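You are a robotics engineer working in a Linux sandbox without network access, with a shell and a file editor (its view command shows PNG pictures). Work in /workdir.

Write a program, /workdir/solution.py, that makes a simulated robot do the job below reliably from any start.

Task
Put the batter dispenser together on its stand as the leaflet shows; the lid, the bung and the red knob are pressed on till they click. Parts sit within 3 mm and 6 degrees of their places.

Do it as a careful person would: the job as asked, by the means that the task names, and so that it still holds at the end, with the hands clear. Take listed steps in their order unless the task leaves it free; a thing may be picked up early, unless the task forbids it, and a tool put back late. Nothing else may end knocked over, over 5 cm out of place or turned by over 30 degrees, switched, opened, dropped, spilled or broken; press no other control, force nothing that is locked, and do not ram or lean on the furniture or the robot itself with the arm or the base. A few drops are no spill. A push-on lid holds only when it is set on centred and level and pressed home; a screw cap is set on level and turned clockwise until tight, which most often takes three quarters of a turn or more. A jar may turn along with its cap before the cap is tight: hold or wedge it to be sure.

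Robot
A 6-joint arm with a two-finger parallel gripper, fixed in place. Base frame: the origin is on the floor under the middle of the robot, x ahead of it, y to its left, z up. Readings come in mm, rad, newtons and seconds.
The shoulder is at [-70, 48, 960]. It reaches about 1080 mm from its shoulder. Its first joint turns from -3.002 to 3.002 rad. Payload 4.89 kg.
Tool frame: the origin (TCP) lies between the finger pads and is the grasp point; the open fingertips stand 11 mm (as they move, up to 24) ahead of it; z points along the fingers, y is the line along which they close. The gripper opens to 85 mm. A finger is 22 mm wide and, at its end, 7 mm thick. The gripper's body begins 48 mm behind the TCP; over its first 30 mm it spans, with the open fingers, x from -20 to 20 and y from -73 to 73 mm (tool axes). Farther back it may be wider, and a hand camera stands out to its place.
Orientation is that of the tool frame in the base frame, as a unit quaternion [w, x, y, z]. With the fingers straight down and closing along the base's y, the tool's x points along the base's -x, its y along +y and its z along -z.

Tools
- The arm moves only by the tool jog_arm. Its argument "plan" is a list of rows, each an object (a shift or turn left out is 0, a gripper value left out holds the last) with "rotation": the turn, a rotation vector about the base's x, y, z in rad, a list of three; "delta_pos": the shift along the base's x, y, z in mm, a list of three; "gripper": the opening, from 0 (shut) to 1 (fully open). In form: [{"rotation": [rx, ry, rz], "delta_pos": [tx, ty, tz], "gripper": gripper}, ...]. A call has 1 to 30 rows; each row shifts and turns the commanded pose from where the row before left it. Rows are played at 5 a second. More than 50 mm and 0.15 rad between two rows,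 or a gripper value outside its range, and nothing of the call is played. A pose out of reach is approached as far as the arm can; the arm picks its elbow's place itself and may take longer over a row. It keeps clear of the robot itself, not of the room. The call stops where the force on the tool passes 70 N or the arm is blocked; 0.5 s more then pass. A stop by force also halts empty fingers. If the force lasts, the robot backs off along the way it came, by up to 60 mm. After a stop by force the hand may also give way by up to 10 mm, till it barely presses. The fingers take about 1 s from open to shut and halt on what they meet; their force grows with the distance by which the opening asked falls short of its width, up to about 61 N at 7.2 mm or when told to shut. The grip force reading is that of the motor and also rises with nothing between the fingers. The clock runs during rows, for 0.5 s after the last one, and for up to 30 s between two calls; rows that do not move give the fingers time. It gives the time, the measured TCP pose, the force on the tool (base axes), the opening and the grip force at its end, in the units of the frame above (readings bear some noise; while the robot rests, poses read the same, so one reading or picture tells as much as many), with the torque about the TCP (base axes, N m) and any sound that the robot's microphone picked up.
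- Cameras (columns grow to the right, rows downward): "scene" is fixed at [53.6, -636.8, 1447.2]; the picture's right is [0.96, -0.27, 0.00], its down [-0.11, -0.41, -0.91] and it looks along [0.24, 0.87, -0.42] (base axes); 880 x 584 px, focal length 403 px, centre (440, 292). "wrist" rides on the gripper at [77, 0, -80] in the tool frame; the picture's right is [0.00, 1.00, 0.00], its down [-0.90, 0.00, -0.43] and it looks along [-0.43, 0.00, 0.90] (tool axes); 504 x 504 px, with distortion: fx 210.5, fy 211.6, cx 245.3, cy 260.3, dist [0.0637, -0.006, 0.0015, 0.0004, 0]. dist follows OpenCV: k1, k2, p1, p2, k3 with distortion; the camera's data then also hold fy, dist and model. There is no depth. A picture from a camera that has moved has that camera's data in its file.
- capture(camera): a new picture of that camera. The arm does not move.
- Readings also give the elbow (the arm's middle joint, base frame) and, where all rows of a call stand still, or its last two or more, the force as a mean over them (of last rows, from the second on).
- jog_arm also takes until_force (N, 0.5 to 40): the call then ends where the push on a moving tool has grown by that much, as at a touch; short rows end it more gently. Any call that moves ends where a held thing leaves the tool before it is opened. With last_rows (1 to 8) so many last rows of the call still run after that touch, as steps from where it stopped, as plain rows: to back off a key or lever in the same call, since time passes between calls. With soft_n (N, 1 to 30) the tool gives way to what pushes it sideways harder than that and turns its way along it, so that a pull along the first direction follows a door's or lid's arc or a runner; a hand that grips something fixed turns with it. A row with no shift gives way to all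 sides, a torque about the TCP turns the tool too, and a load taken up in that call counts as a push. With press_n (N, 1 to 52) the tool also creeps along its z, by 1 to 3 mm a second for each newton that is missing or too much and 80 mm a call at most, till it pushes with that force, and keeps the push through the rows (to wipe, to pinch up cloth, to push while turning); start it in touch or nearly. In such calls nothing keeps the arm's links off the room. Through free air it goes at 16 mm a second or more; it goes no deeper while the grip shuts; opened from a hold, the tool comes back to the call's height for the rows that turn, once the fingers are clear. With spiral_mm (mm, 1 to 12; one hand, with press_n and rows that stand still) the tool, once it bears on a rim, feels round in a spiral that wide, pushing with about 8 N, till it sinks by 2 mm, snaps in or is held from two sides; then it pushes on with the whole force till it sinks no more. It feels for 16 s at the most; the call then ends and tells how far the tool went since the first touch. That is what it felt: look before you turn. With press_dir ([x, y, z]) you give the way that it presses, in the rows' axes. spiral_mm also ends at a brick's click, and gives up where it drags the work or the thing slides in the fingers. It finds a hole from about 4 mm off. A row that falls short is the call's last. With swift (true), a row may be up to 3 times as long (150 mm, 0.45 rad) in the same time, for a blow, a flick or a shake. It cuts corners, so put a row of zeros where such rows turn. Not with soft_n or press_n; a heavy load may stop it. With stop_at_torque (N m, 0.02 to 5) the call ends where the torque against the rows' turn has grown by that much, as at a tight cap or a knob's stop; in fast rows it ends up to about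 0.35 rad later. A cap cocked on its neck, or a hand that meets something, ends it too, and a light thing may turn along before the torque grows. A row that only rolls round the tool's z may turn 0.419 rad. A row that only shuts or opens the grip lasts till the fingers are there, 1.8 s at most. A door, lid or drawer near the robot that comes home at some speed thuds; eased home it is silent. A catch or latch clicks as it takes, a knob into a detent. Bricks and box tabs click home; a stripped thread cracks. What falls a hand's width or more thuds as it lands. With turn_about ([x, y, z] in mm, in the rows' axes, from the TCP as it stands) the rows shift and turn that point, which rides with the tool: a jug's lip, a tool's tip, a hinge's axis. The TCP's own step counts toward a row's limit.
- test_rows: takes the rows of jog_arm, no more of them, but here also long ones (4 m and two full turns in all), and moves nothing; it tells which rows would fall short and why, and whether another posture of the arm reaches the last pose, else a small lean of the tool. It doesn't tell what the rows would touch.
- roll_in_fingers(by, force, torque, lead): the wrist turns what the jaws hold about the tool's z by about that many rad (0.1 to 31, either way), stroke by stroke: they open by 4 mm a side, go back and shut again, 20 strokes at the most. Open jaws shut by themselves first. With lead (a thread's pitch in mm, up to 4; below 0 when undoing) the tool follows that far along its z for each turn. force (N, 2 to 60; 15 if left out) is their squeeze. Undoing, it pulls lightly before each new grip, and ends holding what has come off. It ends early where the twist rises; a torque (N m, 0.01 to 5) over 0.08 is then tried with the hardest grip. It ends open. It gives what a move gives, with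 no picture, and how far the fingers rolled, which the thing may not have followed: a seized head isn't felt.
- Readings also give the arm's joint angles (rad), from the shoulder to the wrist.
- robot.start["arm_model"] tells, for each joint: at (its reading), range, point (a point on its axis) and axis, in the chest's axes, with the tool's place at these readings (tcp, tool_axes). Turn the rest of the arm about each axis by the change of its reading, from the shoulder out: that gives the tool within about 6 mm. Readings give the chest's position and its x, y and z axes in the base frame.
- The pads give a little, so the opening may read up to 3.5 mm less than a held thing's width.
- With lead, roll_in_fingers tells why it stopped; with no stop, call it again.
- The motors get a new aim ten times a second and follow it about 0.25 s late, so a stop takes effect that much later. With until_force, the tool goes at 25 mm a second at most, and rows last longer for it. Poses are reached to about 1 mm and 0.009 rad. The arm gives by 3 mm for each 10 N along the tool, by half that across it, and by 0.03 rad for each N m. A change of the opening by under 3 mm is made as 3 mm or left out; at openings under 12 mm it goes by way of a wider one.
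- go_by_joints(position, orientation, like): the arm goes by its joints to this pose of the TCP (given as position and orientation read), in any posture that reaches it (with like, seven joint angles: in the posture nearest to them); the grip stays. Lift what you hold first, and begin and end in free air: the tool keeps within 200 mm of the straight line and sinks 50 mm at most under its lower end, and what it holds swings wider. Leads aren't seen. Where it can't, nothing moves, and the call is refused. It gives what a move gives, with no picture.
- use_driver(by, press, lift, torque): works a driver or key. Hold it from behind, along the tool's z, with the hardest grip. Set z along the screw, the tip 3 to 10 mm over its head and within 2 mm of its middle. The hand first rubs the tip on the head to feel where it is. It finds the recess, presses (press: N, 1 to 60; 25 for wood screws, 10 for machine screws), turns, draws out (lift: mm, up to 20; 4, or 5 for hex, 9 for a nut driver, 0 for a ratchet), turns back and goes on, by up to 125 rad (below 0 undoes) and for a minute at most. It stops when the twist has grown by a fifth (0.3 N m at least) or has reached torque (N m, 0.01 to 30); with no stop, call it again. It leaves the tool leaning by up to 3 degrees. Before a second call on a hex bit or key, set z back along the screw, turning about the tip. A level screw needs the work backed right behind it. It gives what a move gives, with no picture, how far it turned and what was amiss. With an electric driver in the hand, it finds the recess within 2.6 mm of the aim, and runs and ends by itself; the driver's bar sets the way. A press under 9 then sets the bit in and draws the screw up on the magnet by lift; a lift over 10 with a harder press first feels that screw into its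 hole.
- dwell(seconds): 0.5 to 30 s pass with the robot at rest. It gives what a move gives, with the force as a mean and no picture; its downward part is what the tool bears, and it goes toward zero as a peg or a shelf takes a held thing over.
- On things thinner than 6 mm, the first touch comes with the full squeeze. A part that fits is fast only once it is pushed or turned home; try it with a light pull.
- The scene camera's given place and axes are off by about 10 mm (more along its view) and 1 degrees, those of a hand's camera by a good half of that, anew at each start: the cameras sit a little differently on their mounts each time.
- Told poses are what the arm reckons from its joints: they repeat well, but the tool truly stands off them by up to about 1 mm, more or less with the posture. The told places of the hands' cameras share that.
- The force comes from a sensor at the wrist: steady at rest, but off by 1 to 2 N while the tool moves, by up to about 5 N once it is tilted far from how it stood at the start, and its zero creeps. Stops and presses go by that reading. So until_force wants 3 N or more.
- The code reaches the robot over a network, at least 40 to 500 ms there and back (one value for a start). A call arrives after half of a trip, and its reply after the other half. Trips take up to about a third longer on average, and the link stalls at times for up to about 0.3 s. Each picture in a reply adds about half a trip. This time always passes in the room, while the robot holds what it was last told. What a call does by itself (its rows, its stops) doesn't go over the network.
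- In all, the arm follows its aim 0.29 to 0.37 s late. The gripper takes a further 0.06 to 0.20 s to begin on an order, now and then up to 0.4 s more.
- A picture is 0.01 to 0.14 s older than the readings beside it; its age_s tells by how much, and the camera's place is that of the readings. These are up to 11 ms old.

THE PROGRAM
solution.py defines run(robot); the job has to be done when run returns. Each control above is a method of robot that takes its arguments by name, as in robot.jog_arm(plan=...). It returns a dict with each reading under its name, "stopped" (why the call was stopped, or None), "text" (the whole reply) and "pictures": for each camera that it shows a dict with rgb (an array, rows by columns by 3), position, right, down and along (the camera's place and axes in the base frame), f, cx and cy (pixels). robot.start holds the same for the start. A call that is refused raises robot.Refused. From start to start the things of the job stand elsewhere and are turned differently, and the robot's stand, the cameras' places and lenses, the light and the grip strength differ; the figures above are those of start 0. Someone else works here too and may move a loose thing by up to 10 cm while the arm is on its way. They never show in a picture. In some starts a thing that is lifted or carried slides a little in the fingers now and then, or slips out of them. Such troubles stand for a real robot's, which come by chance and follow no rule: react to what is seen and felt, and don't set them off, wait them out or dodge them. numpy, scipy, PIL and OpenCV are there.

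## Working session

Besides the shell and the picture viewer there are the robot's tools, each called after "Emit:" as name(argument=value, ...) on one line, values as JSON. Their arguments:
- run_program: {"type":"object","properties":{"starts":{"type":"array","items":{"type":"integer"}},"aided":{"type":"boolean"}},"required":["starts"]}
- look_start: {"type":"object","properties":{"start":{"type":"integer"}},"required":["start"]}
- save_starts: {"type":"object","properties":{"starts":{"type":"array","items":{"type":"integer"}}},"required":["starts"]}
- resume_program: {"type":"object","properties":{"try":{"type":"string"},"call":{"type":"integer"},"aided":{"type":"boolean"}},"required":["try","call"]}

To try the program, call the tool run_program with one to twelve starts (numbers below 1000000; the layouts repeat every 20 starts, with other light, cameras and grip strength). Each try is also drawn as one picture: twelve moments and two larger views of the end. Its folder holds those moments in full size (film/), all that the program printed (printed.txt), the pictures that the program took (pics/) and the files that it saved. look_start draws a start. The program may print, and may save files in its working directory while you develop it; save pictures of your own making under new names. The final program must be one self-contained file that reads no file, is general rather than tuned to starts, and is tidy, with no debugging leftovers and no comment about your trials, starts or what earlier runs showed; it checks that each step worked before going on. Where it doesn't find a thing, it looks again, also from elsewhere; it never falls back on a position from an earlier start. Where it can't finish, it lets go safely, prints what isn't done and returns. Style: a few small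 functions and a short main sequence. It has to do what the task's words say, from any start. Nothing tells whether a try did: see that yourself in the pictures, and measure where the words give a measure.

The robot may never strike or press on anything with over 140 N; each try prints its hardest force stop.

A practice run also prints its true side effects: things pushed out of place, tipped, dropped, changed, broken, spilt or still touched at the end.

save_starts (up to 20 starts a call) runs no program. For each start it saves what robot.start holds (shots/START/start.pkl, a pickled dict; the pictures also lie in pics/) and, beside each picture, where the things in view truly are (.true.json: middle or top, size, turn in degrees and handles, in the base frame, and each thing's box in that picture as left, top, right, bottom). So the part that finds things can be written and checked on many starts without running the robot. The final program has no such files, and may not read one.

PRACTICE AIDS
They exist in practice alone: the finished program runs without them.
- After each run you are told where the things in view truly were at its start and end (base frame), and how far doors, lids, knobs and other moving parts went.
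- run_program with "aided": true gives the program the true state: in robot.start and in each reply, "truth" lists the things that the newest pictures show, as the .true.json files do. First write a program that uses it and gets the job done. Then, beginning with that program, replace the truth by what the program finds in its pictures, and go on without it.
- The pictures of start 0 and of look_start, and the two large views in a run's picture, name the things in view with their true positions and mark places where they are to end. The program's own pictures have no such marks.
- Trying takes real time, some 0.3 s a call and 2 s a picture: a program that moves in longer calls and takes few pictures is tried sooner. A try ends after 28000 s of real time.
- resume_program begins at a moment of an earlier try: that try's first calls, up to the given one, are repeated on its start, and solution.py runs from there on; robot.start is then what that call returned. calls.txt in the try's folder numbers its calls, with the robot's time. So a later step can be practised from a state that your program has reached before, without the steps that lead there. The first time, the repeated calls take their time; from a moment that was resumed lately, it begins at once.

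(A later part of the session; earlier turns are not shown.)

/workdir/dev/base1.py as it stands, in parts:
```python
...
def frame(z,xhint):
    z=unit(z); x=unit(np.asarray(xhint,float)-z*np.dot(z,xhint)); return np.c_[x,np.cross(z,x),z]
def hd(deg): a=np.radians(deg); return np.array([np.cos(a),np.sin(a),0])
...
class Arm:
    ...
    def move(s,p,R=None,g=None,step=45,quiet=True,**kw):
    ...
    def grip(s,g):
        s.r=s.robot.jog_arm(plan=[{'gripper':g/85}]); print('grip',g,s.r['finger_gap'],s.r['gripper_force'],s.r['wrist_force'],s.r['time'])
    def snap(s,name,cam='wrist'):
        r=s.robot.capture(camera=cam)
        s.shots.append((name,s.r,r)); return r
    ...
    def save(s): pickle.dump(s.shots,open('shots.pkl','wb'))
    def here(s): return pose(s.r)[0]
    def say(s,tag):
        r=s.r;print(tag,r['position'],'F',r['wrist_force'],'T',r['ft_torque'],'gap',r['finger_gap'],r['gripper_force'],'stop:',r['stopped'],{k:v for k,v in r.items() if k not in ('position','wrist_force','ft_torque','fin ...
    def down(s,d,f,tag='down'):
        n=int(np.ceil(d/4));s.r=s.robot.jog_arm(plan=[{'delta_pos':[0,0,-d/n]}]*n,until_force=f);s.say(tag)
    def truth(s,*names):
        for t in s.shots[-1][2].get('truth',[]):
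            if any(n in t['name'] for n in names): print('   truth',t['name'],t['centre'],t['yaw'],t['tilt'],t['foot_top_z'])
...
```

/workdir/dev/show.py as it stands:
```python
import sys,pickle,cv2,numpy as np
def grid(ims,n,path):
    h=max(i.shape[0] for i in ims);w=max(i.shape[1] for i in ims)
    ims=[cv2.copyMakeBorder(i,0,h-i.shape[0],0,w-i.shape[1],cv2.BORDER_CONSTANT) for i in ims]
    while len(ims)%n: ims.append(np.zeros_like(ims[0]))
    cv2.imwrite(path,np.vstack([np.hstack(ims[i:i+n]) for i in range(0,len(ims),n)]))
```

Emit:
resume_program(try="runs/007_start14", call=58, aided=true)

```text
start 14: the program ran to its end; ended at 172 s after 50 calls; force stops 0; side effects: none; picture: runs/008_start14/film.png
truly, at the start (base frame, mm): dispenser stand middle [528.0, 435.0, 815.0], turned -51.0 degrees; batter hopper middle [392.0, 612.0, 814.0], turned -45.0 degrees; valve rod middle [343.0, 484.0, 834.0], turned -45.0 degrees; valve spring middle [678.0, 167.0, 764.0], turned -106.0 degrees; lifting bar middle [414.0, 489.0, 750.0], turned 60.0 degrees; hopper lid middle [798.0, 246.0, 759.0], turned -97.0 degrees; filler bung middle [559.0, 246.0, 755.0], turned 111.0 degrees; red rod knob middle [559.0, 288.0, 748.0], turned 155.0 degrees; grey prep board middle [706.0, 247.0, 749.0], turned -48.0 degrees
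truly, at the end (base frame, mm): dispenser stand middle [528.0, 435.0, 815.0], turned -51.0 degrees; batter hopper middle [520.0, 428.0, 866.0], turned -45.0 degrees; valve rod middle [520.0, 428.0, 893.0], turned -50.0 degrees; lifting bar middle [414.0, 489.0, 750.0], turned 60.0 degrees; hopper lid middle [520.0, 428.0, 941.0], turned -51.0 degrees; filler bung middle [541.0, 401.0, 943.0], turned 111.0 degrees; red rod knob middle [559.0, 288.0, 748.0], turned 155.0 degrees; grey prep board middle [706.0, 247.0, 749.0], turned -48.0 degrees; leaflet middle [707.0, 661.0, 868.0], turned -37.0 degrees; grey prep board middle [361.0, 573.0, 789.0], turned -45.0 degrees
 19: the force on the tool changed by as much as was asked; the commanded pose now lies on the row's line, as far along as the tool got {'time': 125.3, 'stopped in row 19': "the force on the tool changed by as much as was asked; the commanded pose now lies on the row's line, as far along as the tool got"}
   truth valve rod [520.0, 428.0, 893.0] -50.0 0 [802.0, 984.0]
   truth hopper lid [520.0, 428.0, 942.0] -51.0 0 [925.0, 958.0]
   truth red rod knob [559.0, 288.0, 748.0] 155.0 0 [735.0, 762.0]
down [519.9, 427.8, 959.1] F [-5.8, -3.7, 36.0] T [-0.13, 0.19, 0.01] gap 28.1 52.4 stop: None {'time': 127.6, 'heard': 'snap'}
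   truth valve rod [520.0, 428.0, 893.0] -50.0 0 [802.0, 984.0]
   truth hopper lid [520.0, 428.0, 941.0] -51.0 0 [924.0, 957.0]
   truth red rod knob [559.0, 288.0, 748.0] 155.0 0 [735.0, 762.0]
relax [519.9, 427.8, 959.1] F [-5.9, -3.7, 35.9] T [-0.13, 0.19, 0.01] gap 28.1 53.3 stop: None {'time': 129.4, 'mean force': [-5.88, -3.58, 35.94]}
grip 45 44.7 0.0 [0.0, -0.1, -0.4] 131.8
move [ 519.4  427.7 1030. ] err [ -0.2  -0.9 -17.1] [0.006 0.008 0.   ] None t 133.3 F [0.0, -0.1, -0.5] gap 44.7 None
   truth batter hopper [520.0, 428.0, 866.0] -45.0 0 [801.0, 931.0]
   truth valve rod [520.0, 428.0, 893.0] -50.0 0 [802.0, 984.0]
   truth hopper lid [520.0, 428.0, 941.0] -51.0 0 [924.0, 957.0]
   truth red rod knob [559.0, 288.0, 748.0] 155.0 0 [735.0, 762.0]
grip 0 16.9 52.9 [0.1, 0.0, -0.2] 141.4
lifted [558.8, 245.5, 1060.4] F [-0.1, 0.0, -0.8] T [0.0, -0.01, -0.01] gap 16.9 52.4 stop: None {'time': 144.4}
down [541.2, 401.2, 974.0] F [0.5, -0.1, 1.4] T [0.04, 0.0, 0.01] gap 16.9 52.6 stop: stopped in row 5: the force on the tool changed by as much as was asked; the commanded pose now lies on the row's line, as far along as the tool got {'time': 164.7, 'stopped in row 5': "the force on the tool changed by as much as was asked; the commanded pose now lies on the row's line, as far along as the tool got"}
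   truth filler bung [541.0, 401.0, 950.0] 111.0 0 [937.0, 962.0]
down [541.0, 401.4, 967.1] F [-2.3, -0.1, 27.4] T [0.02, 0.15, -0.01] gap 16.9 52.6 stop: None {'time': 167.0, 'heard': 'snap'}
   truth filler bung [541.0, 401.0, 943.0] 111.0 0 [931.0, 956.0]
grip 30 30.4 0.0 [-0.1, -0.1, 0.0] 169.6
move [ 541.   401.4 1030. ] err [ -0.4  -0.5 -13.3] [0. 0. 0.] None t 171.1 F [0.2, -0.2, -0.6] gap 30.4 None
   truth hopper lid [520.0, 428.0, 941.0] -51.0 0 [924.0, 957.0]
   truth filler bung [541.0, 401.0, 943.0] 111.0 0 [931.0, 956.0]
```

```bash
cd /workdir; head -c 1500 runs/008_start14/printed.txt; cat dev/base1.py > solution.py; cat >> solution.py <<'E'
def run(robot):
    A=Arm(robot); v=hd(45); u=hd(-45); R0=frame(-Z,-v)
    C=np.array([519.8,427.8,0])
    def to(p,R=None):
        A.move(p,R); A.move(p,R)
    def showoff(n):
        A.move([400,400,1100],R0)
        A.move([230,520,1280],frame(-Z,hd(180+15))); A.snap(n+'_side','scene')
        A.move([230,520,1280],frame(-Z-hd(0)*0.9,hd(180+15))); A.snap(n+'_under','scene')
        A.move([400,400,1100],R0)
    A.move(C+Z*1060)
    P=np.array([413.98,488.61,0]); R=frame(-Z,hd(240.1))
    A.move([370,400,1050],R,g=32); 
    R=frame(-Z+hd(60)*0.0,hd(240.1))
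    A.r=robot.test_rows(plan=[{'delta_pos':[0,0,-100]}]) and A.r
    print(robot.test_rows(plan=[{'delta_pos':[0,0,-100]},{'delta_pos':[900,0,0]}]))
    # the rod's holder stands under the camera: camera towards the far side instead
    R=frame(-Z,hd(60.1)); 
    R=frame(-Z,hd(240.1))
    A.move(P+Z*1000,R); to(P+Z*(743+2+24.1),R); A.snap('bar0'); A.grip(0); A.snap('bar1'); A.move(P+Z*1060,R); A.say('lifted'); showoff('bar')
    R=frame(-Z,hd(-50.6)); A.move(C+Z*1060,R); to(C+Z*(984+26+8),R); A.snap('bar3'); A.down(45,5); A.snap('bar4'); A.truth('bar','rod')
    A.grip(32); A.move(C+Z*1040); A.snap('bar6'); A.truth('bar','rod','lid')
    P=np.array([559.6,287.74,0]); R=frame(-Z,hd(180+30))
    A.move(P+Z*1040,R,g=40); to(P+Z*(735+7+23.5),R); A.snap('knob0'); A.grip(0); A.snap('knob1'); A.move(P+Z*1060,R); A.say('lifted'); showoff('knob')
    A.move(C+Z*1060,R); to(C+Z*(984+30.5+8),R); A.snap('knob3'); A.down(25,5); A.snap('knob4'); A.truth('knob','rod')
    A.down(25,45); A.snap('knob5'); A.truth('knob','rod','bar'); A.grip(40); A.move(C+Z*1060); A.snap('knob6'); A.truth('knob','bar','rod')
    A.move(C+Z*1000-v*110,frame(-Z+v*0.7,-v)); A.snap('end')
    A.save()
E
cat > tmp/e.py <<'E'
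import numpy as np
C=np.array([519.4,427.7]);print(np.linalg.norm(C-[414,488.6]),np.linalg.norm(np.array([392.8,611.5])-[414,488.6]),np.linalg.norm(C-[559.6,287.7]))
E
python3 tmp/e.py; tail -3 runs/008_start14/calls.txt
```

```text
grip 0 28.1 53.6 [-0.2, 0.2, 0.3] 99.7
lifted [796.5, 245.6, 1060.0] F [0.1, 0.2, -0.9] T [-0.02, 0.02, 0.0] gap 28.1 52.7 stop: None {'time': 102.8}
down [520.0, 428.0, 962.3] F [-0.3, -0.1, 0.1] T [0.01, -0.04, 0.01] gap 28.1 52.8 stop: stopped in row 19: the force on the tool changed by as much as was asked; the commanded pose now lies on the row's line, as far along as the tool got {'time': 125.3, 'stopped in row 19': "the force on the tool changed by as much as was asked; the commanded pose now lies on the row's line, as far along as the tool got"}
   truth valve rod [520.0, 428.0, 893.0] -50.0 0 [802.0, 984.0]
   truth hopper lid [520.0, 428.0, 942.0] -51.0 0 [925.0, 958.0]
   truth red rod knob [559.0, 288.0, 748.0] 155.0 0 [735.0, 762.0]
down [519.9, 427.8, 959.1] F [-5.8, -3.7, 36.0] T [-0.13, 0.19, 0.01] gap 28.1 52.4 stop: None {'time': 127.6, 'heard': 'snap'}
   truth valve rod [520.0, 428.0, 893.0] -50.0 0 [802.0, 984.0]
   truth hopper lid [520.0, 428.0, 941.0] -51.0 0 [924.0, 957.0]
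   truth red rod knob [559.0, 288.0, 748.0] 155.0 0 [735.0, 762.0]
relax [519.9, 427.8, 959.1] F [-5.9, -3.7, 35.9] T [-0.13, 0.19, 0.01] gap 28.1 53.3 stop: None {'time': 129.4, 'mean force': [-5.88, -3.58, 35.94]}
grip 45 44.7 0.0 [0.0, -0.1, -0.4] 131.8
move [ 519.4  427.7 1030. ] err [ -0.2  -0.9 -17.1] [0.006 0.008 0.   ] None t 133.3 F [0.0, -0.1, -0.5] gap 44.7 None
   truth batter hopper [520.0, 428.0, 866.0] -45.0 0 [801.0, 931.0]
   truth valve rod [520.0, 428.0, 893.0] -5121.7290844457478 124.71507527159655 145.6572689569594
106 169.6 s jog_arm
107 171.1 s jog_arm
108 171.4 s capture
```

```bash
cd /workdir; sed -i 's/735+7+23.5/735+9+23.7/' solution.py
```

```text
(no output)
```

Emit:
resume_program(try="runs/008_start14", call=107, aided=true)

```text
start 14: the program crashed; ended at 242 s after 46 calls; force stops 0; side effects: dispenser knob is still touched; picture: runs/009_start14/film.png
truly, at the start (base frame, mm): dispenser stand middle [528.0, 435.0, 815.0], turned -51.0 degrees; batter hopper middle [392.0, 612.0, 814.0], turned -45.0 degrees; valve rod middle [343.0, 484.0, 834.0], turned -45.0 degrees; valve spring middle [678.0, 167.0, 764.0], turned -106.0 degrees; lifting bar middle [414.0, 489.0, 750.0], turned 60.0 degrees; hopper lid middle [798.0, 246.0, 759.0], turned -97.0 degrees; filler bung middle [559.0, 246.0, 755.0], turned 111.0 degrees; red rod knob middle [559.0, 288.0, 748.0], turned 155.0 degrees; grey prep board middle [706.0, 247.0, 749.0], turned -48.0 degrees
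truly, at the end (base frame, mm): dispenser stand middle [529.0, 435.0, 815.0], turned -51.0 degrees; batter hopper middle [519.0, 428.0, 866.0], turned -44.0 degrees; valve rod middle [519.0, 428.0, 893.0], turned -44.0 degrees; lifting bar middle [520.0, 428.0, 964.0], turned 129.0 degrees; hopper lid middle [519.0, 428.0, 941.0], turned -58.0 degrees; filler bung middle [537.0, 398.0, 936.0], turned 145.0 degrees; red rod knob middle [519.0, 428.0, 995.0], turned 158.0 degrees; grey prep board middle [361.0, 573.0, 789.0], turned -45.0 degrees; leaflet middle [707.0, 661.0, 868.0], turned -37.0 degrees; grey prep board middle [706.0, 247.0, 749.0], turned -48.0 degrees
 982.9] F [0.5, -0.2, 0.3] T [0.07, 0.01, 0.02] gap 20.0 52.6 stop: stopped in row 12: the force on the tool changed by as much as was asked; the commanded pose now lies on the row's line, as far along as the tool got {'time': 206.9, 'stopped in row 12': "the force on the tool changed by as much as was asked; the commanded pose now lies on the row's line, as far along as the tool got"}
   truth valve rod [519.0, 427.0, 893.0] -44.0 0 [802.0, 984.0]
   truth lifting bar [520.0, 427.0, 964.0] 129.0 0 [957.0, 971.0]
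   truth red rod knob [559.0, 288.0, 748.0] 155.0 0 [735.0, 762.0]
grip 32 31.7 0.0 [0.3, -0.4, -0.6] 208.9
   truth valve rod [519.0, 427.0, 893.0] -44.0 0 [802.0, 984.0]
   truth lifting bar [520.0, 427.0, 964.0] 129.0 0 [957.0, 971.0]
   truth hopper lid [519.0, 427.0, 941.0] -58.0 0 [924.0, 957.0]
   truth red rod knob [559.0, 288.0, 748.0] 155.0 0 [735.0, 762.0]
grip 0 28.3 52.8 [0.0, 0.0, 0.1] 220.9
lifted [559.5, 287.1, 1059.8] F [0.3, -0.4, -0.8] T [0.05, 0.06, 0.01] gap 28.1 52.9 stop: None {'time': 223.9}
down [520.2, 428.0, 1013.8] F [-0.1, -0.2, -0.9] T [0.03, 0.0, 0.01] gap 28.1 53.2 stop: stopped in row 5: the force on the tool changed by as much as was asked; the commanded pose now lies on the row's line, as far along as the tool got {'time': 241.0, 'stopped in row 5': "the force on the tool changed by as much as was asked; the commanded pose now lies on the row's line, as far along as the tool got"}
   truth valve rod [519.0, 428.0, 893.0] -44.0 0 [802.0, 984.0]
   truth red rod knob [520.0, 428.0, 995.0] 158.0 4 [980.0, 1010.0]
Traceback (most recent call last):
  File "solution.py", line 91, in run
    A.down(25,45); A.snap('knob5'); A.truth('knob','rod','bar'); A.grip(40); A.move(C+Z*1060); A.snap('knob6'); A.truth('knob','bar','rod')
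    ~~~~~~^^^^^^^
  File "solution.py", line 61, in down
    n=int(np.ceil(d/4));s.r=s.robot.jog_arm(plan=[{'delta_pos':[0,0,-d/n]}]*n,until_force=f);s.say(tag)
                            ~~~~~~~~~~~~~~~^^^^^^^^^^^^^^^^^^^^^^^^^^^^^^^^^^^^^^^^^^^^^^^^^
Refused: 45 is not a number from 0.5 to 40
```

```bash
cd /workdir; cut -c1-260 runs/009_start14/printed.txt | head -24; cat runs/009_start14/calls.txt | sed -n '106,130p' | tr '\n' ';'; ls runs/009_start14/pics | tr '\n' ' '
```

```text
{'stopped': None, 'text': 'would fall short: row 2 (row 2: joint 3 at its end (1 is at the shoulder); short by 411.0 mm and 0.0 rad; no clear posture reaches the last pose from here)', 'would fall short': 'row 2 (row 2: joint 3 at its end (1 is at the shoulder
grip 0 20.0 52.4 [0.1, -0.4, -0.4] 184.2
lifted [413.7, 488.2, 1060.1] F [0.4, -0.2, -0.8] T [0.02, 0.05, 0.01] gap 20.0 52.7 stop: None {'time': 187.2}
down [520.0, 427.5, 982.9] F [0.5, -0.2, 0.3] T [0.07, 0.01, 0.02] gap 20.0 52.6 stop: stopped in row 12: the force on the tool changed by as much as was asked; the commanded pose now lies on the row's line, as far along as the tool got {'time': 206.9, 'stoppe
   truth valve rod [519.0, 427.0, 893.0] -44.0 0 [802.0, 984.0]
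   truth lifting bar [520.0, 427.0, 964.0] 129.0 0 [957.0, 971.0]
   truth red rod knob [559.0, 288.0, 748.0] 155.0 0 [735.0, 762.0]
grip 32 31.7 0.0 [0.3, -0.4, -0.6] 208.9
   truth valve rod [519.0, 427.0, 893.0] -44.0 0 [802.0, 984.0]
   truth lifting bar [520.0, 427.0, 964.0] 129.0 0 [957.0, 971.0]
   truth hopper lid [519.0, 427.0, 941.0] -58.0 0 [924.0, 957.0]
   truth red rod knob [559.0, 288.0, 748.0] 155.0 0 [735.0, 762.0]
grip 0 28.3 52.8 [0.0, 0.0, 0.1] 220.9
lifted [559.5, 287.1, 1059.8] F [0.3, -0.4, -0.8] T [0.05, 0.06, 0.01] gap 28.1 52.9 stop: None {'time': 223.9}
down [520.2, 428.0, 1013.8] F [-0.1, -0.2, -0.9] T [0.03, 0.0, 0.01] gap 28.1 53.2 stop: stopped in row 5: the force on the tool changed by as much as was asked; the commanded pose now lies on the row's line, as far along as the tool got {'time': 241.0, 'stopp
   truth valve rod [519.0, 428.0, 893.0] -44.0 0 [802.0, 984.0]
   truth red rod knob [520.0, 428.0, 995.0] 158.0 4 [980.0, 1010.0]
Traceback (most recent call last):
  File "solution.py", line 91, in run
    A.down(25,45); A.snap('knob5'); A.truth('knob','rod','bar'); A.grip(40); A.move(C+Z*1060); A.snap('knob6'); A.truth('knob','bar','rod')
106 169.9 s jog_arm;107 171.4 s jog_arm;108 173.1 s jog_arm;109 176.0 s jog_arm;110 176.3 s test_rows;111 176.6 s test_rows;112 178.4 s jog_arm;113 180.7 s jog_arm;114 182.0 s jog_arm;115 182.3 s capture;116 184.2 s jog_arm;117 184.5 s capture;118 187.2 s jog_arm;119 188.9 s jog_arm;120 191.5 s jog_arm;121 191.8 s capture;122 194.3 s jog_arm;123 194.5 s capture;124 197.2 s jog_arm;125 200.6 s jog_arm;126 201.9 s jog_arm;127 203.3 s jog_arm;128 203.6 s capture;129 206.9 s jog_arm;130 207.2 s capture;143_wrist.json 143_wrist.png 145_wrist.json 145_wrist.png 150_scene.json 150_scene.png 152_scene.json 152_scene.png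 157_wrist.json 157_wrist.png 160_wrist.json 160_wrist.png 163_wrist.json 163_wrist.png 168_wrist.json 168_wrist.png 170_wrist.json 170_wrist.png 174_scene.json 174_scene.png 176_scene.json 176_scene.png 181_wrist.json 181_wrist.png 183_wrist.json 183_wrist.png 
```

View /workdir/runs/009_start14/film.png

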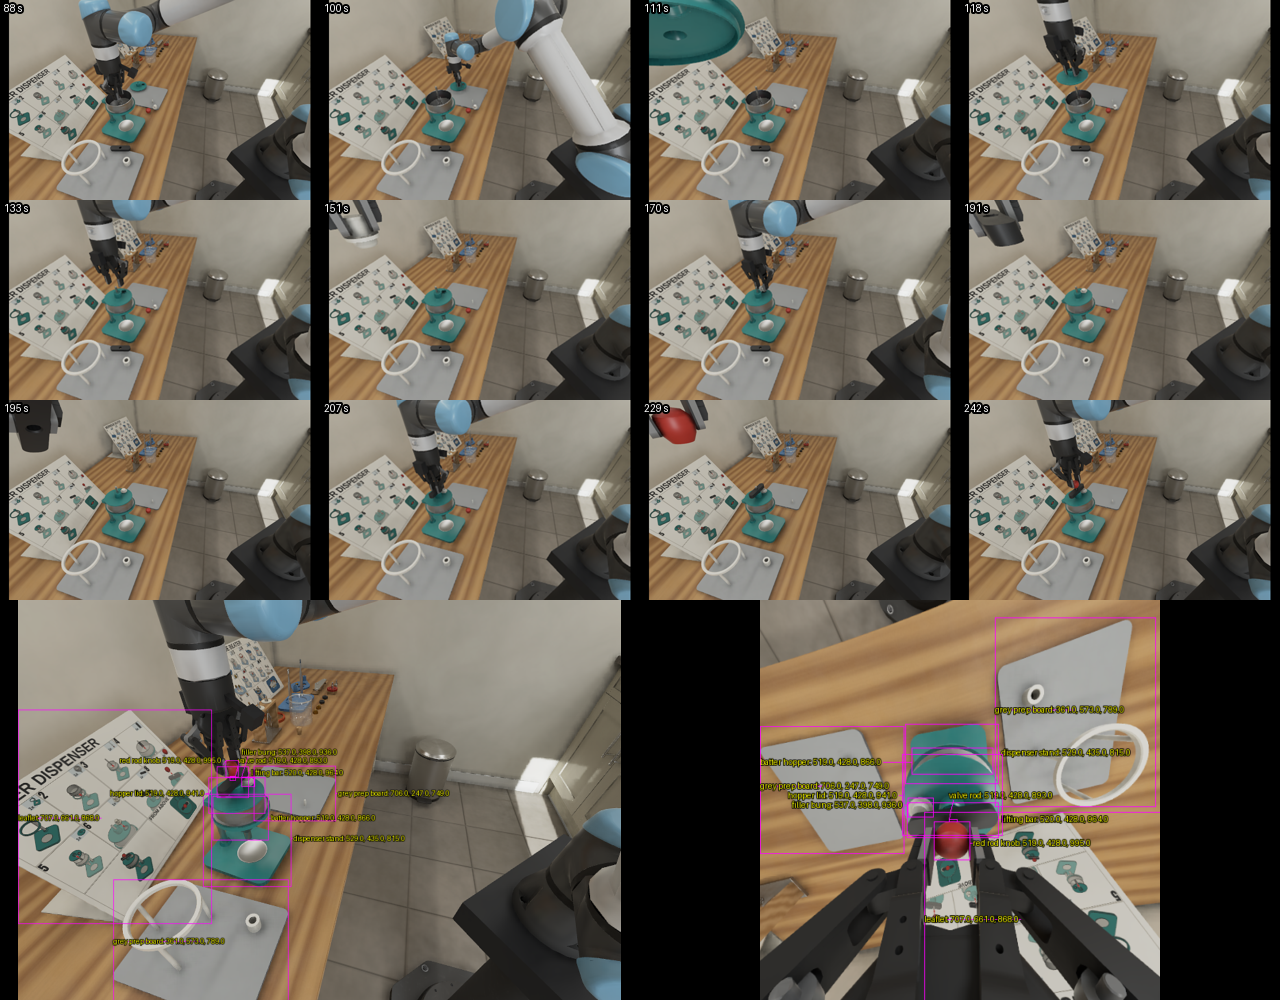

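```bash
cd /workdir; cat > tmp/e.py <<'E'
import sys;sys.path.insert(0,'dev')
from vis0 import *
s8=pickle.load(open('runs/008_start14/shots.pkl','rb'))
ims=[]
W=lambda im:cv2.resize(im[180:380,140:340],(380,380),interpolation=cv2.INTER_CUBIC)
S=lambda im,k=250:cv2.resize((255*(im[:k,:k]/255.)**0.7).astype('uint8'),(380,380),interpolation=cv2.INTER_CUBIC)
for n,r,c in s8:
    if n in('lid3','bung3','bung6'): ims.append(W(c['pictures']['wrist']['rgb'][:,:,::-1]))
    if n in('lid_under',): ims.append(S(c['pictures']['scene']['rgb'][:,:,::-1],400))
    if n in('bung_side','bung_under'): ims.append(S(c['pictures']['scene']['rgb'][:,:,::-1]))
for n in (143,157,160,163,181,183): ims.append(W(cv2.imread(f'runs/009_start14/pics/{n}_wrist.png')))
for n in (152,174,176): ims.append(S(cv2.imread(f'runs/009_start14/pics/{n}_scene.png')))
grid(ims,5,'tmp/z.png')
E
python3 tmp/e.py; head -1 runs/009_start14/printed.txt | cut -c1-1500
```

```text
{'stopped': None, 'text': 'would fall short: row 2 (row 2: joint 3 at its end (1 is at the shoulder); short by 411.0 mm and 0.0 rad; no clear posture reaches the last pose from here)', 'would fall short': 'row 2 (row 2: joint 3 at its end (1 is at the shoulder); short by 411.0 mm and 0.0 rad; no clear posture reaches the last pose from here)', 'truth': [{'name': 'dispenser stand', 'centre': [528.0, 435.0, 815.0], 'size': [150.0, 176.0, 160.0], 'yaw': -51.0, 'tilt': 0, 'foot_top_z': [735.0, 895.0]}, {'name': 'batter hopper', 'centre': [519.0, 427.0, 866.0], 'size': [114.0, 114.0, 130.0], 'yaw': -44.0, 'tilt': 0, 'foot_top_z': [801.0, 931.0]}, {'name': 'valve rod', 'centre': [519.0, 427.0, 893.0], 'size': [26.0, 26.0, 182.0], 'yaw': -46.0, 'tilt': 0, 'foot_top_z': [802.0, 984.0]}, {'name': 'valve spring', 'centre': [520.0, 427.0, 908.0], 'size':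 [16.0, 16.0, 43.0], 'yaw': -104.0, 'tilt': 0, 'foot_top_z': [886.0, 929.0]}, {'name': 'lifting bar', 'centre': [414.0, 489.0, 750.0], 'size': [84.0, 20.0, 14.0], 'yaw': 60.0, 'tilt': 0, 'foot_top_z': [743.0, 757.0]}, {'name': 'hopper lid', 'centre': [519.0, 427.0, 941.0], 'size': [112.0, 112.0, 33.0], 'yaw': -58.0, 'tilt': 0, 'foot_top_z': [924.0, 957.0]}, {'name': 'filler bung', 'centre': [538.0, 399.0, 947.0], 'size': [27.0, 27.0, 24.0], 'yaw': 143.0, 'tilt': 122, 'foot_top_z': [927.0, 967.0]}, {'name': 'red rod knob', 'centre': [559.0, 288.0, 748.0], 'size': [29.0, 29.0, 27.0], 'yaw': 155.0, 'tilt': 0, 'foot_top_z': [735.0, 762.0]}, 
```

View /workdir/tmp/z.png

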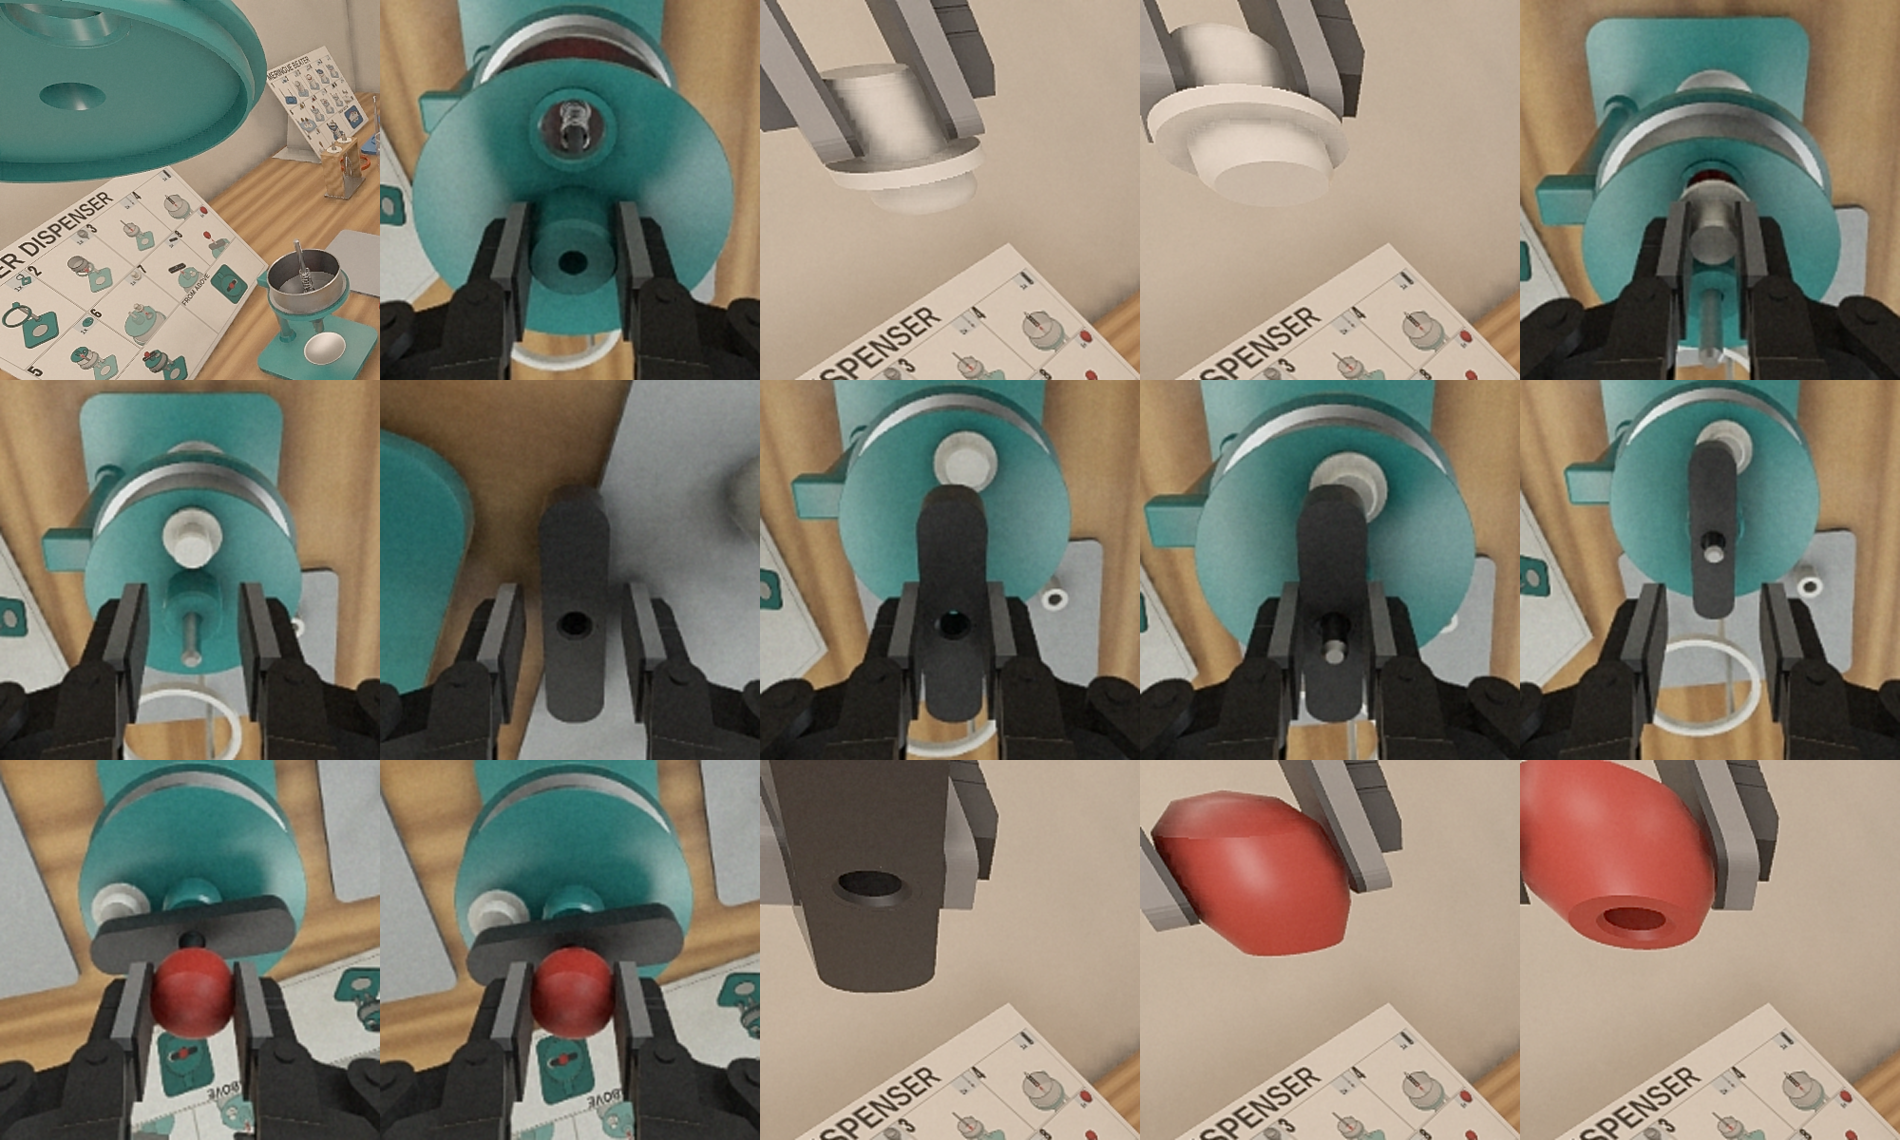

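```bash
cd /workdir; cat dev/base1.py > solution.py; cat >> solution.py <<'E'
def run(robot):
    A=Arm(robot); B=np.array([60,0,0.])
    p=A.here(); A.move([p[0],p[1],1080],g=60)
    for az,rad,h,roll,tilt in [(22,620,1060,0,0),(36,680,1060,-70,0),(50,640,1060,0,0),(50,560,1050,0,0.5),(64,680,1060,70,0),(76,660,1060,0,0)]:
        v=hd(az)
        if A.move(B+v*rad+Z*h,frame(-Z+v*tilt,-hd(az+roll))): A.snap('survey')
    A.save()
E
```

```text
(no output)
```

Emit:
run_program(starts=[20,21,22,23,24,25,26,27,28,29], aided=true)

```text
start 20: the program ran to its end; ended at 20 s after 13 calls; force stops 0; side effects: none; picture: runs/010_start20/film.png
truly, at the start (base frame, mm): dispenser stand middle [633.0, 533.0, 815.0], turned -40.0 degrees; batter hopper middle [269.0, 617.0, 800.0], turned 134.0 degrees; valve rod middle [414.0, 556.0, 834.0], turned -46.0 degrees; valve spring middle [626.0, 321.0, 764.0], turned 150.0 degrees; lifting bar middle [377.0, 539.0, 750.0], turned -48.0 degrees; hopper lid middle [853.0, 331.0, 759.0], turned -180.0 degrees; filler bung middle [736.0, 489.0, 747.0], turned -132.0 degrees; red rod knob middle [709.0, 404.0, 756.0], turned -162.0 degrees; grey prep board middle [759.0, 343.0, 749.0], turned -51.0 degrees
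truly, at the end (base frame, mm): dispenser stand middle [633.0, 533.0, 815.0], turned -40.0 degrees; batter hopper middle [269.0, 617.0, 800.0], turned 134.0 degrees; valve rod middle [414.0, 556.0, 834.0], turned -46.0 degrees; valve spring middle [626.0, 321.0, 764.0], turned 150.0 degrees; lifting bar middle [377.0, 539.0, 750.0], turned -48.0 degrees; hopper lid middle [853.0, 331.0, 759.0], turned -180.0 degrees; filler bung middle [736.0, 489.0, 747.0], turned -132.0 degrees; red rod knob middle [709.0, 404.0, 756.0], turned -162.0 degrees; grey prep board middle [434.0, 644.0, 789.0], turned -46.0 degrees

start 21: the program ran to its end; ended at 18 s after 13 calls; force stops 0; side effects: none; picture: runs/010_start21/film.png
truly, at the start (base frame, mm): dispenser stand middle [465.0, 618.0, 815.0], turned -38.0 degrees; batter hopper middle [262.0, 781.0, 814.0], turned -38.0 degrees; valve rod middle [230.0, 648.0, 834.0], turned -38.0 degrees; valve spring middle [534.0, 484.0, 764.0], turned 42.0 degrees; lifting bar middle [240.0, 579.0, 749.0], turned -118.0 degrees; hopper lid middle [683.0, 432.0, 759.0], turned 1.0 degrees; filler bung middle [457.0, 333.0, 747.0], turned 16.0 degrees; red rod knob middle [593.0, 339.0, 756.0], turned 74.0 degrees
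truly, at the end (base frame, mm): dispenser stand middle [465.0, 618.0, 815.0], turned -38.0 degrees; batter hopper middle [262.0, 781.0, 814.0], turned -38.0 degrees; valve rod middle [230.0, 648.0, 834.0], turned -38.0 degrees; valve spring middle [534.0, 484.0, 764.0], turned 42.0 degrees; lifting bar middle [240.0, 579.0, 749.0], turned -118.0 degrees; hopper lid middle [683.0, 432.0, 759.0], turned 1.0 degrees; filler bung middle [457.0, 333.0, 747.0], turned 16.0 degrees; red rod knob middle [593.0, 339.0, 756.0], turned 74.0 degrees; grey prep board middle [236.0, 738.0, 789.0], turned -38.0 degrees

start 22: the program ran to its end; ended at 19 s after 13 calls; force stops 0; side effects: none; picture: runs/010_start22/film.png
truly, at the start (base frame, mm): dispenser stand middle [447.0, 551.0, 815.0], turned -45.0 degrees; batter hopper middle [245.0, 710.0, 814.0], turned -30.0 degrees; valve rod middle [230.0, 574.0, 834.0], turned -30.0 degrees; valve spring middle [534.0, 185.0, 743.0], turned 152.0 degrees; lifting bar middle [148.0, 592.0, 750.0], turned 27.0 degrees; hopper lid middle [647.0, 380.0, 759.0], turned 116.0 degrees; filler bung middle [497.0, 387.0, 755.0], turned -89.0 degrees; red rod knob middle [522.0, 500.0, 749.0], turned 133.0 degrees; grey prep board middle [573.0, 358.0, 749.0], turned -46.0 degrees; grey prep board middle [224.0, 664.0, 789.0], turned -30.0 degrees
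truly, at the end (base frame, mm): dispenser stand middle [447.0, 551.0, 815.0], turned -45.0 degrees; batter hopper middle [245.0, 710.0, 814.0], turned -30.0 degrees; valve rod middle [230.0, 574.0, 834.0], turned -30.0 degrees; lifting bar middle [148.0, 592.0, 750.0], turned 27.0 degrees; filler bung middle [497.0, 387.0, 755.0], turned -89.0 degrees; red rod knob middle [522.0, 500.0, 749.0], turned 133.0 degrees; grey prep board middle [224.0, 664.0, 789.0], turned -30.0 degrees

start 23: the program ran to its end; ended at 19 s after 13 calls; force stops 0; side effects: none; picture: runs/010_start23/film.png
truly, at the start (base frame, mm): dispenser stand middle [581.0, 535.0, 815.0], turned 121.0 degrees; batter hopper middle [429.0, 711.0, 814.0], turned -42.0 degrees; valve rod middle [387.0, 581.0, 834.0], turned -42.0 degrees; valve spring middle [619.0, 266.0, 764.0], turned -5.0 degrees; lifting bar middle [379.0, 642.0, 750.0], turned -41.0 degrees; hopper lid middle [781.0, 319.0, 759.0], turned 100.0 degrees; filler bung middle [686.0, 250.0, 755.0], turned -49.0 degrees; red rod knob middle [592.0, 334.0, 756.0], turned -76.0 degrees; grey prep board middle [400.0, 671.0, 789.0], turned -42.0 degrees
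truly, at the end (base frame, mm): dispenser stand middle [581.0, 535.0, 815.0], turned 121.0 degrees; batter hopper middle [429.0, 711.0, 814.0], turned -42.0 degrees; valve rod middle [387.0, 581.0, 834.0], turned -42.0 degrees; valve spring middle [619.0, 266.0, 764.0], turned -5.0 degrees; lifting bar middle [379.0, 642.0, 750.0], turned -41.0 degrees; hopper lid middle [781.0, 319.0, 759.0], turned 100.0 degrees; filler bung middle [686.0, 250.0, 755.0], turned -49.0 degrees; red rod knob middle [592.0, 334.0, 756.0], turned -76.0 degrees; grey prep board middle [400.0, 671.0, 789.0], turned -42.0 degrees

start 24: the program ran to its end; ended at 18 s after 13 calls; force stops 0; side effects: none; picture: runs/010_start24/film.png
truly, at the start (base frame, mm): dispenser stand middle [573.0, 500.0, 815.0], turned -40.0 degrees; batter hopper middle [439.0, 659.0, 814.0], turned -44.0 degrees; valve rod middle [392.0, 530.0, 834.0], turned -44.0 degrees; valve spring middle [682.0, 436.0, 743.0], turned 45.0 degrees; lifting bar middle [516.0, 607.0, 750.0], turned -124.0 degrees; hopper lid middle [713.0, 282.0, 759.0], turned 148.0 degrees; filler bung middle [597.0, 235.0, 755.0], turned 112.0 degrees; red rod knob middle [683.0, 156.0, 756.0], turned 14.0 degrees
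truly, at the end (base frame, mm): dispenser stand middle [573.0, 500.0, 815.0], turned -40.0 degrees; batter hopper middle [439.0, 659.0, 814.0], turned -44.0 degrees; valve rod middle [392.0, 530.0, 834.0], turned -44.0 degrees; valve spring middle [682.0, 436.0, 743.0], turned 45.0 degrees; lifting bar middle [516.0, 607.0, 750.0], turned -124.0 degrees; hopper lid middle [713.0, 282.0, 759.0], turned 148.0 degrees; filler bung middle [597.0, 235.0, 755.0], turned 112.0 degrees; red rod knob middle [683.0, 156.0, 756.0], turned 14.0 degrees; grey prep board middle [408.0, 619.0, 789.0], turned -44.0 degrees; pump collar middle [209.0, 936.0, 744.0], turned -45.0 degrees

start 25: the program ran to its end; ended at 18 s after 13 calls; force stops 0; side effects: none; picture: runs/010_start25/film.png
truly, at the start (base frame, mm): dispenser stand middle [568.0, 490.0, 815.0], turned -53.0 degrees; batter hopper middle [409.0, 639.0, 814.0], turned -42.0 degrees; valve rod middle [365.0, 509.0, 834.0], turned -42.0 degrees; valve spring middle [707.0, 364.0, 764.0], turned -167.0 degrees; lifting bar middle [294.0, 568.0, 750.0], turned 28.0 degrees; hopper lid middle [831.0, 257.0, 758.0], turned -163.0 degrees; filler bung middle [636.0, 211.0, 755.0], turned -143.0 degrees; red rod knob middle [577.0, 383.0, 750.0], turned 109.0 degrees; grey prep board middle [379.0, 599.0, 789.0], turned -42.0 degrees
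truly, at the end (base frame, mm): dispenser stand middle [568.0, 490.0, 815.0], turned -53.0 degrees; batter hopper middle [409.0, 639.0, 814.0], turned -42.0 degrees; valve rod middle [365.0, 509.0, 834.0], turned -42.0 degrees; valve spring middle [707.0, 364.0, 764.0], turned -167.0 degrees; lifting bar middle [294.0, 568.0, 750.0], turned 28.0 degrees; hopper lid middle [831.0, 257.0, 758.0], turned -163.0 degrees; filler bung middle [636.0, 211.0, 755.0], turned -143.0 degrees; red rod knob middle [577.0, 383.0, 750.0], turned 109.0 degrees; grey prep board middle [379.0, 599.0, 789.0], turned -42.0 degrees; pump collar middle [209.0, 936.0, 744.0], turned -45.0 degrees

start 26: the program ran to its end; ended at 18 s after 13 calls; force stops 0; side effects: none; picture: runs/010_start26/film.png
truly, at the start (base frame, mm): dispenser stand middle [542.0, 515.0, 815.0], turned 140.0 degrees; batter hopper middle [392.0, 668.0, 814.0], turned -48.0 degrees; valve rod middle [335.0, 544.0, 834.0], turned -48.0 degrees; valve spring middle [598.0, 383.0, 764.0], turned 32.0 degrees; lifting bar middle [254.0, 587.0, 750.0], turned 93.0 degrees; hopper lid middle [680.0, 330.0, 759.0], turned 143.0 degrees; filler bung middle [593.0, 175.0, 747.0], turned -20.0 degrees; red rod knob middle [568.0, 258.0, 756.0], turned 67.0 degrees; grey prep board middle [358.0, 631.0, 789.0], turned -48.0 degrees
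truly, at the end (base frame, mm): dispenser stand middle [542.0, 515.0, 815.0], turned 140.0 degrees; batter hopper middle [392.0, 668.0, 814.0], turned -48.0 degrees; valve rod middle [335.0, 544.0, 834.0], turned -48.0 degrees; valve spring middle [598.0, 383.0, 764.0], turned 32.0 degrees; lifting bar middle [254.0, 587.0, 750.0], turned 93.0 degrees; hopper lid middle [680.0, 330.0, 759.0], turned 143.0 degrees; filler bung middle [593.0, 175.0, 747.0], turned -20.0 degrees; red rod knob middle [568.0, 258.0, 756.0], turned 67.0 degrees; grey prep board middle [358.0, 631.0, 789.0], turned -48.0 degrees

start 27: the program ran to its end; ended at 21 s after 13 calls; force stops 0; side effects: none; picture: runs/010_start27/film.png
truly, at the start (base frame, mm): dispenser stand middle [591.0, 522.0, 815.0], turned -47.0 degrees; batter hopper middle [440.0, 704.0, 814.0], turned -51.0 degrees; valve rod middle [378.0, 582.0, 834.0], turned -51.0 degrees; valve spring middle [679.0, 223.0, 764.0], turned -121.0 degrees; lifting bar middle [247.0, 670.0, 750.0], turned -58.0 degrees; hopper lid middle [754.0, 425.0, 759.0], turned -90.0 degrees; filler bung middle [585.0, 351.0, 755.0], turned 99.0 degrees; red rod knob middle [853.0, 251.0, 749.0], turned -108.0 degrees
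truly, at the end (base frame, mm): dispenser stand middle [591.0, 522.0, 815.0], turned -47.0 degrees; batter hopper middle [440.0, 704.0, 814.0], turned -51.0 degrees; valve rod middle [378.0, 582.0, 834.0], turned -51.0 degrees; valve spring middle [679.0, 223.0, 764.0], turned -121.0 degrees; lifting bar middle [247.0, 670.0, 750.0], turned -58.0 degrees; hopper lid middle [754.0, 425.0, 759.0], turned -90.0 degrees; filler bung middle [585.0, 351.0, 755.0], turned 99.0 degrees; red rod knob middle [853.0, 251.0, 749.0], turned -108.0 degrees; grey prep board middle [404.0, 669.0, 789.0], turned -51.0 degrees

start 28: the program ran to its end; ended at 18 s after 13 calls; force stops 0; side effects: none; picture: runs/010_start28/film.png
truly, at the start (base frame, mm): dispenser stand middle [475.0, 577.0, 815.0], turned -52.0 degrees; batter hopper middle [322.0, 753.0, 814.0], turned -45.0 degrees; valve rod middle [272.0, 626.0, 834.0], turned -45.0 degrees; valve spring middle [579.0, 345.0, 764.0], turned -92.0 degrees; lifting bar middle [347.0, 618.0, 746.0], turned -135.0 degrees; hopper lid middle [725.0, 384.0, 759.0], turned -167.0 degrees; filler bung middle [611.0, 274.0, 755.0], turned 143.0 degrees; red rod knob middle [549.0, 299.0, 756.0], turned -172.0 degrees; grey prep board middle [624.0, 407.0, 749.0], turned -50.0 degrees
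truly, at the end (base frame, mm): dispenser stand middle [475.0, 577.0, 815.0], turned -52.0 degrees; batter hopper middle [322.0, 753.0, 814.0], turned -45.0 degrees; valve rod middle [272.0, 626.0, 834.0], turned -45.0 degrees; valve spring middle [579.0, 345.0, 764.0], turned -92.0 degrees; lifting bar middle [347.0, 618.0, 746.0], turned -135.0 degrees; hopper lid middle [725.0, 384.0, 759.0], turned -167.0 degrees; filler bung middle [611.0, 274.0, 755.0], turned 143.0 degrees; red rod knob middle [549.0, 299.0, 756.0], turned -172.0 degrees; grey prep board middle [290.0, 714.0, 789.0], turned -45.0 degrees

start 29: the program ran to its end; ended at 20 s after 13 calls; force stops 0; side effects: none; picture: runs/010_start29/film.png
truly, at the start (base frame, mm): dispenser stand middle [525.0, 527.0, 815.0], turned -46.0 degrees; batter hopper middle [392.0, 684.0, 814.0], turned -43.0 degrees; valve rod middle [347.0, 555.0, 834.0], turned -43.0 degrees; valve spring middle [705.0, 271.0, 764.0], turned 13.0 degrees; lifting bar middle [226.0, 612.0, 750.0], turned -1.0 degrees; hopper lid middle [657.0, 429.0, 759.0], turned -39.0 degrees; filler bung middle [645.0, 184.0, 755.0], turned 80.0 degrees; red rod knob middle [773.0, 230.0, 749.0], turned 177.0 degrees; grey prep board middle [362.0, 644.0, 789.0], turned -43.0 degrees; grey prep board middle [670.0, 326.0, 749.0], turned -38.0 degrees
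truly, at the end (base frame, mm): dispenser stand middle [525.0, 527.0, 815.0], turned -46.0 degrees; batter hopper middle [392.0, 684.0, 814.0], turned -43.0 degrees; valve rod middle [347.0, 555.0, 834.0], turned -43.0 degrees; valve spring middle [705.0, 271.0, 764.0], turned 13.0 degrees; lifting bar middle [226.0, 612.0, 750.0], turned -1.0 degrees; hopper lid middle [657.0, 429.0, 759.0], turned -39.0 degrees; filler bung middle [645.0, 184.0, 755.0], turned 80.0 degrees; red rod knob middle [773.0, 230.0, 749.0], turned 177.0 degrees; grey prep board middle [362.0, 644.0, 789.0], turned -43.0 degrees
```

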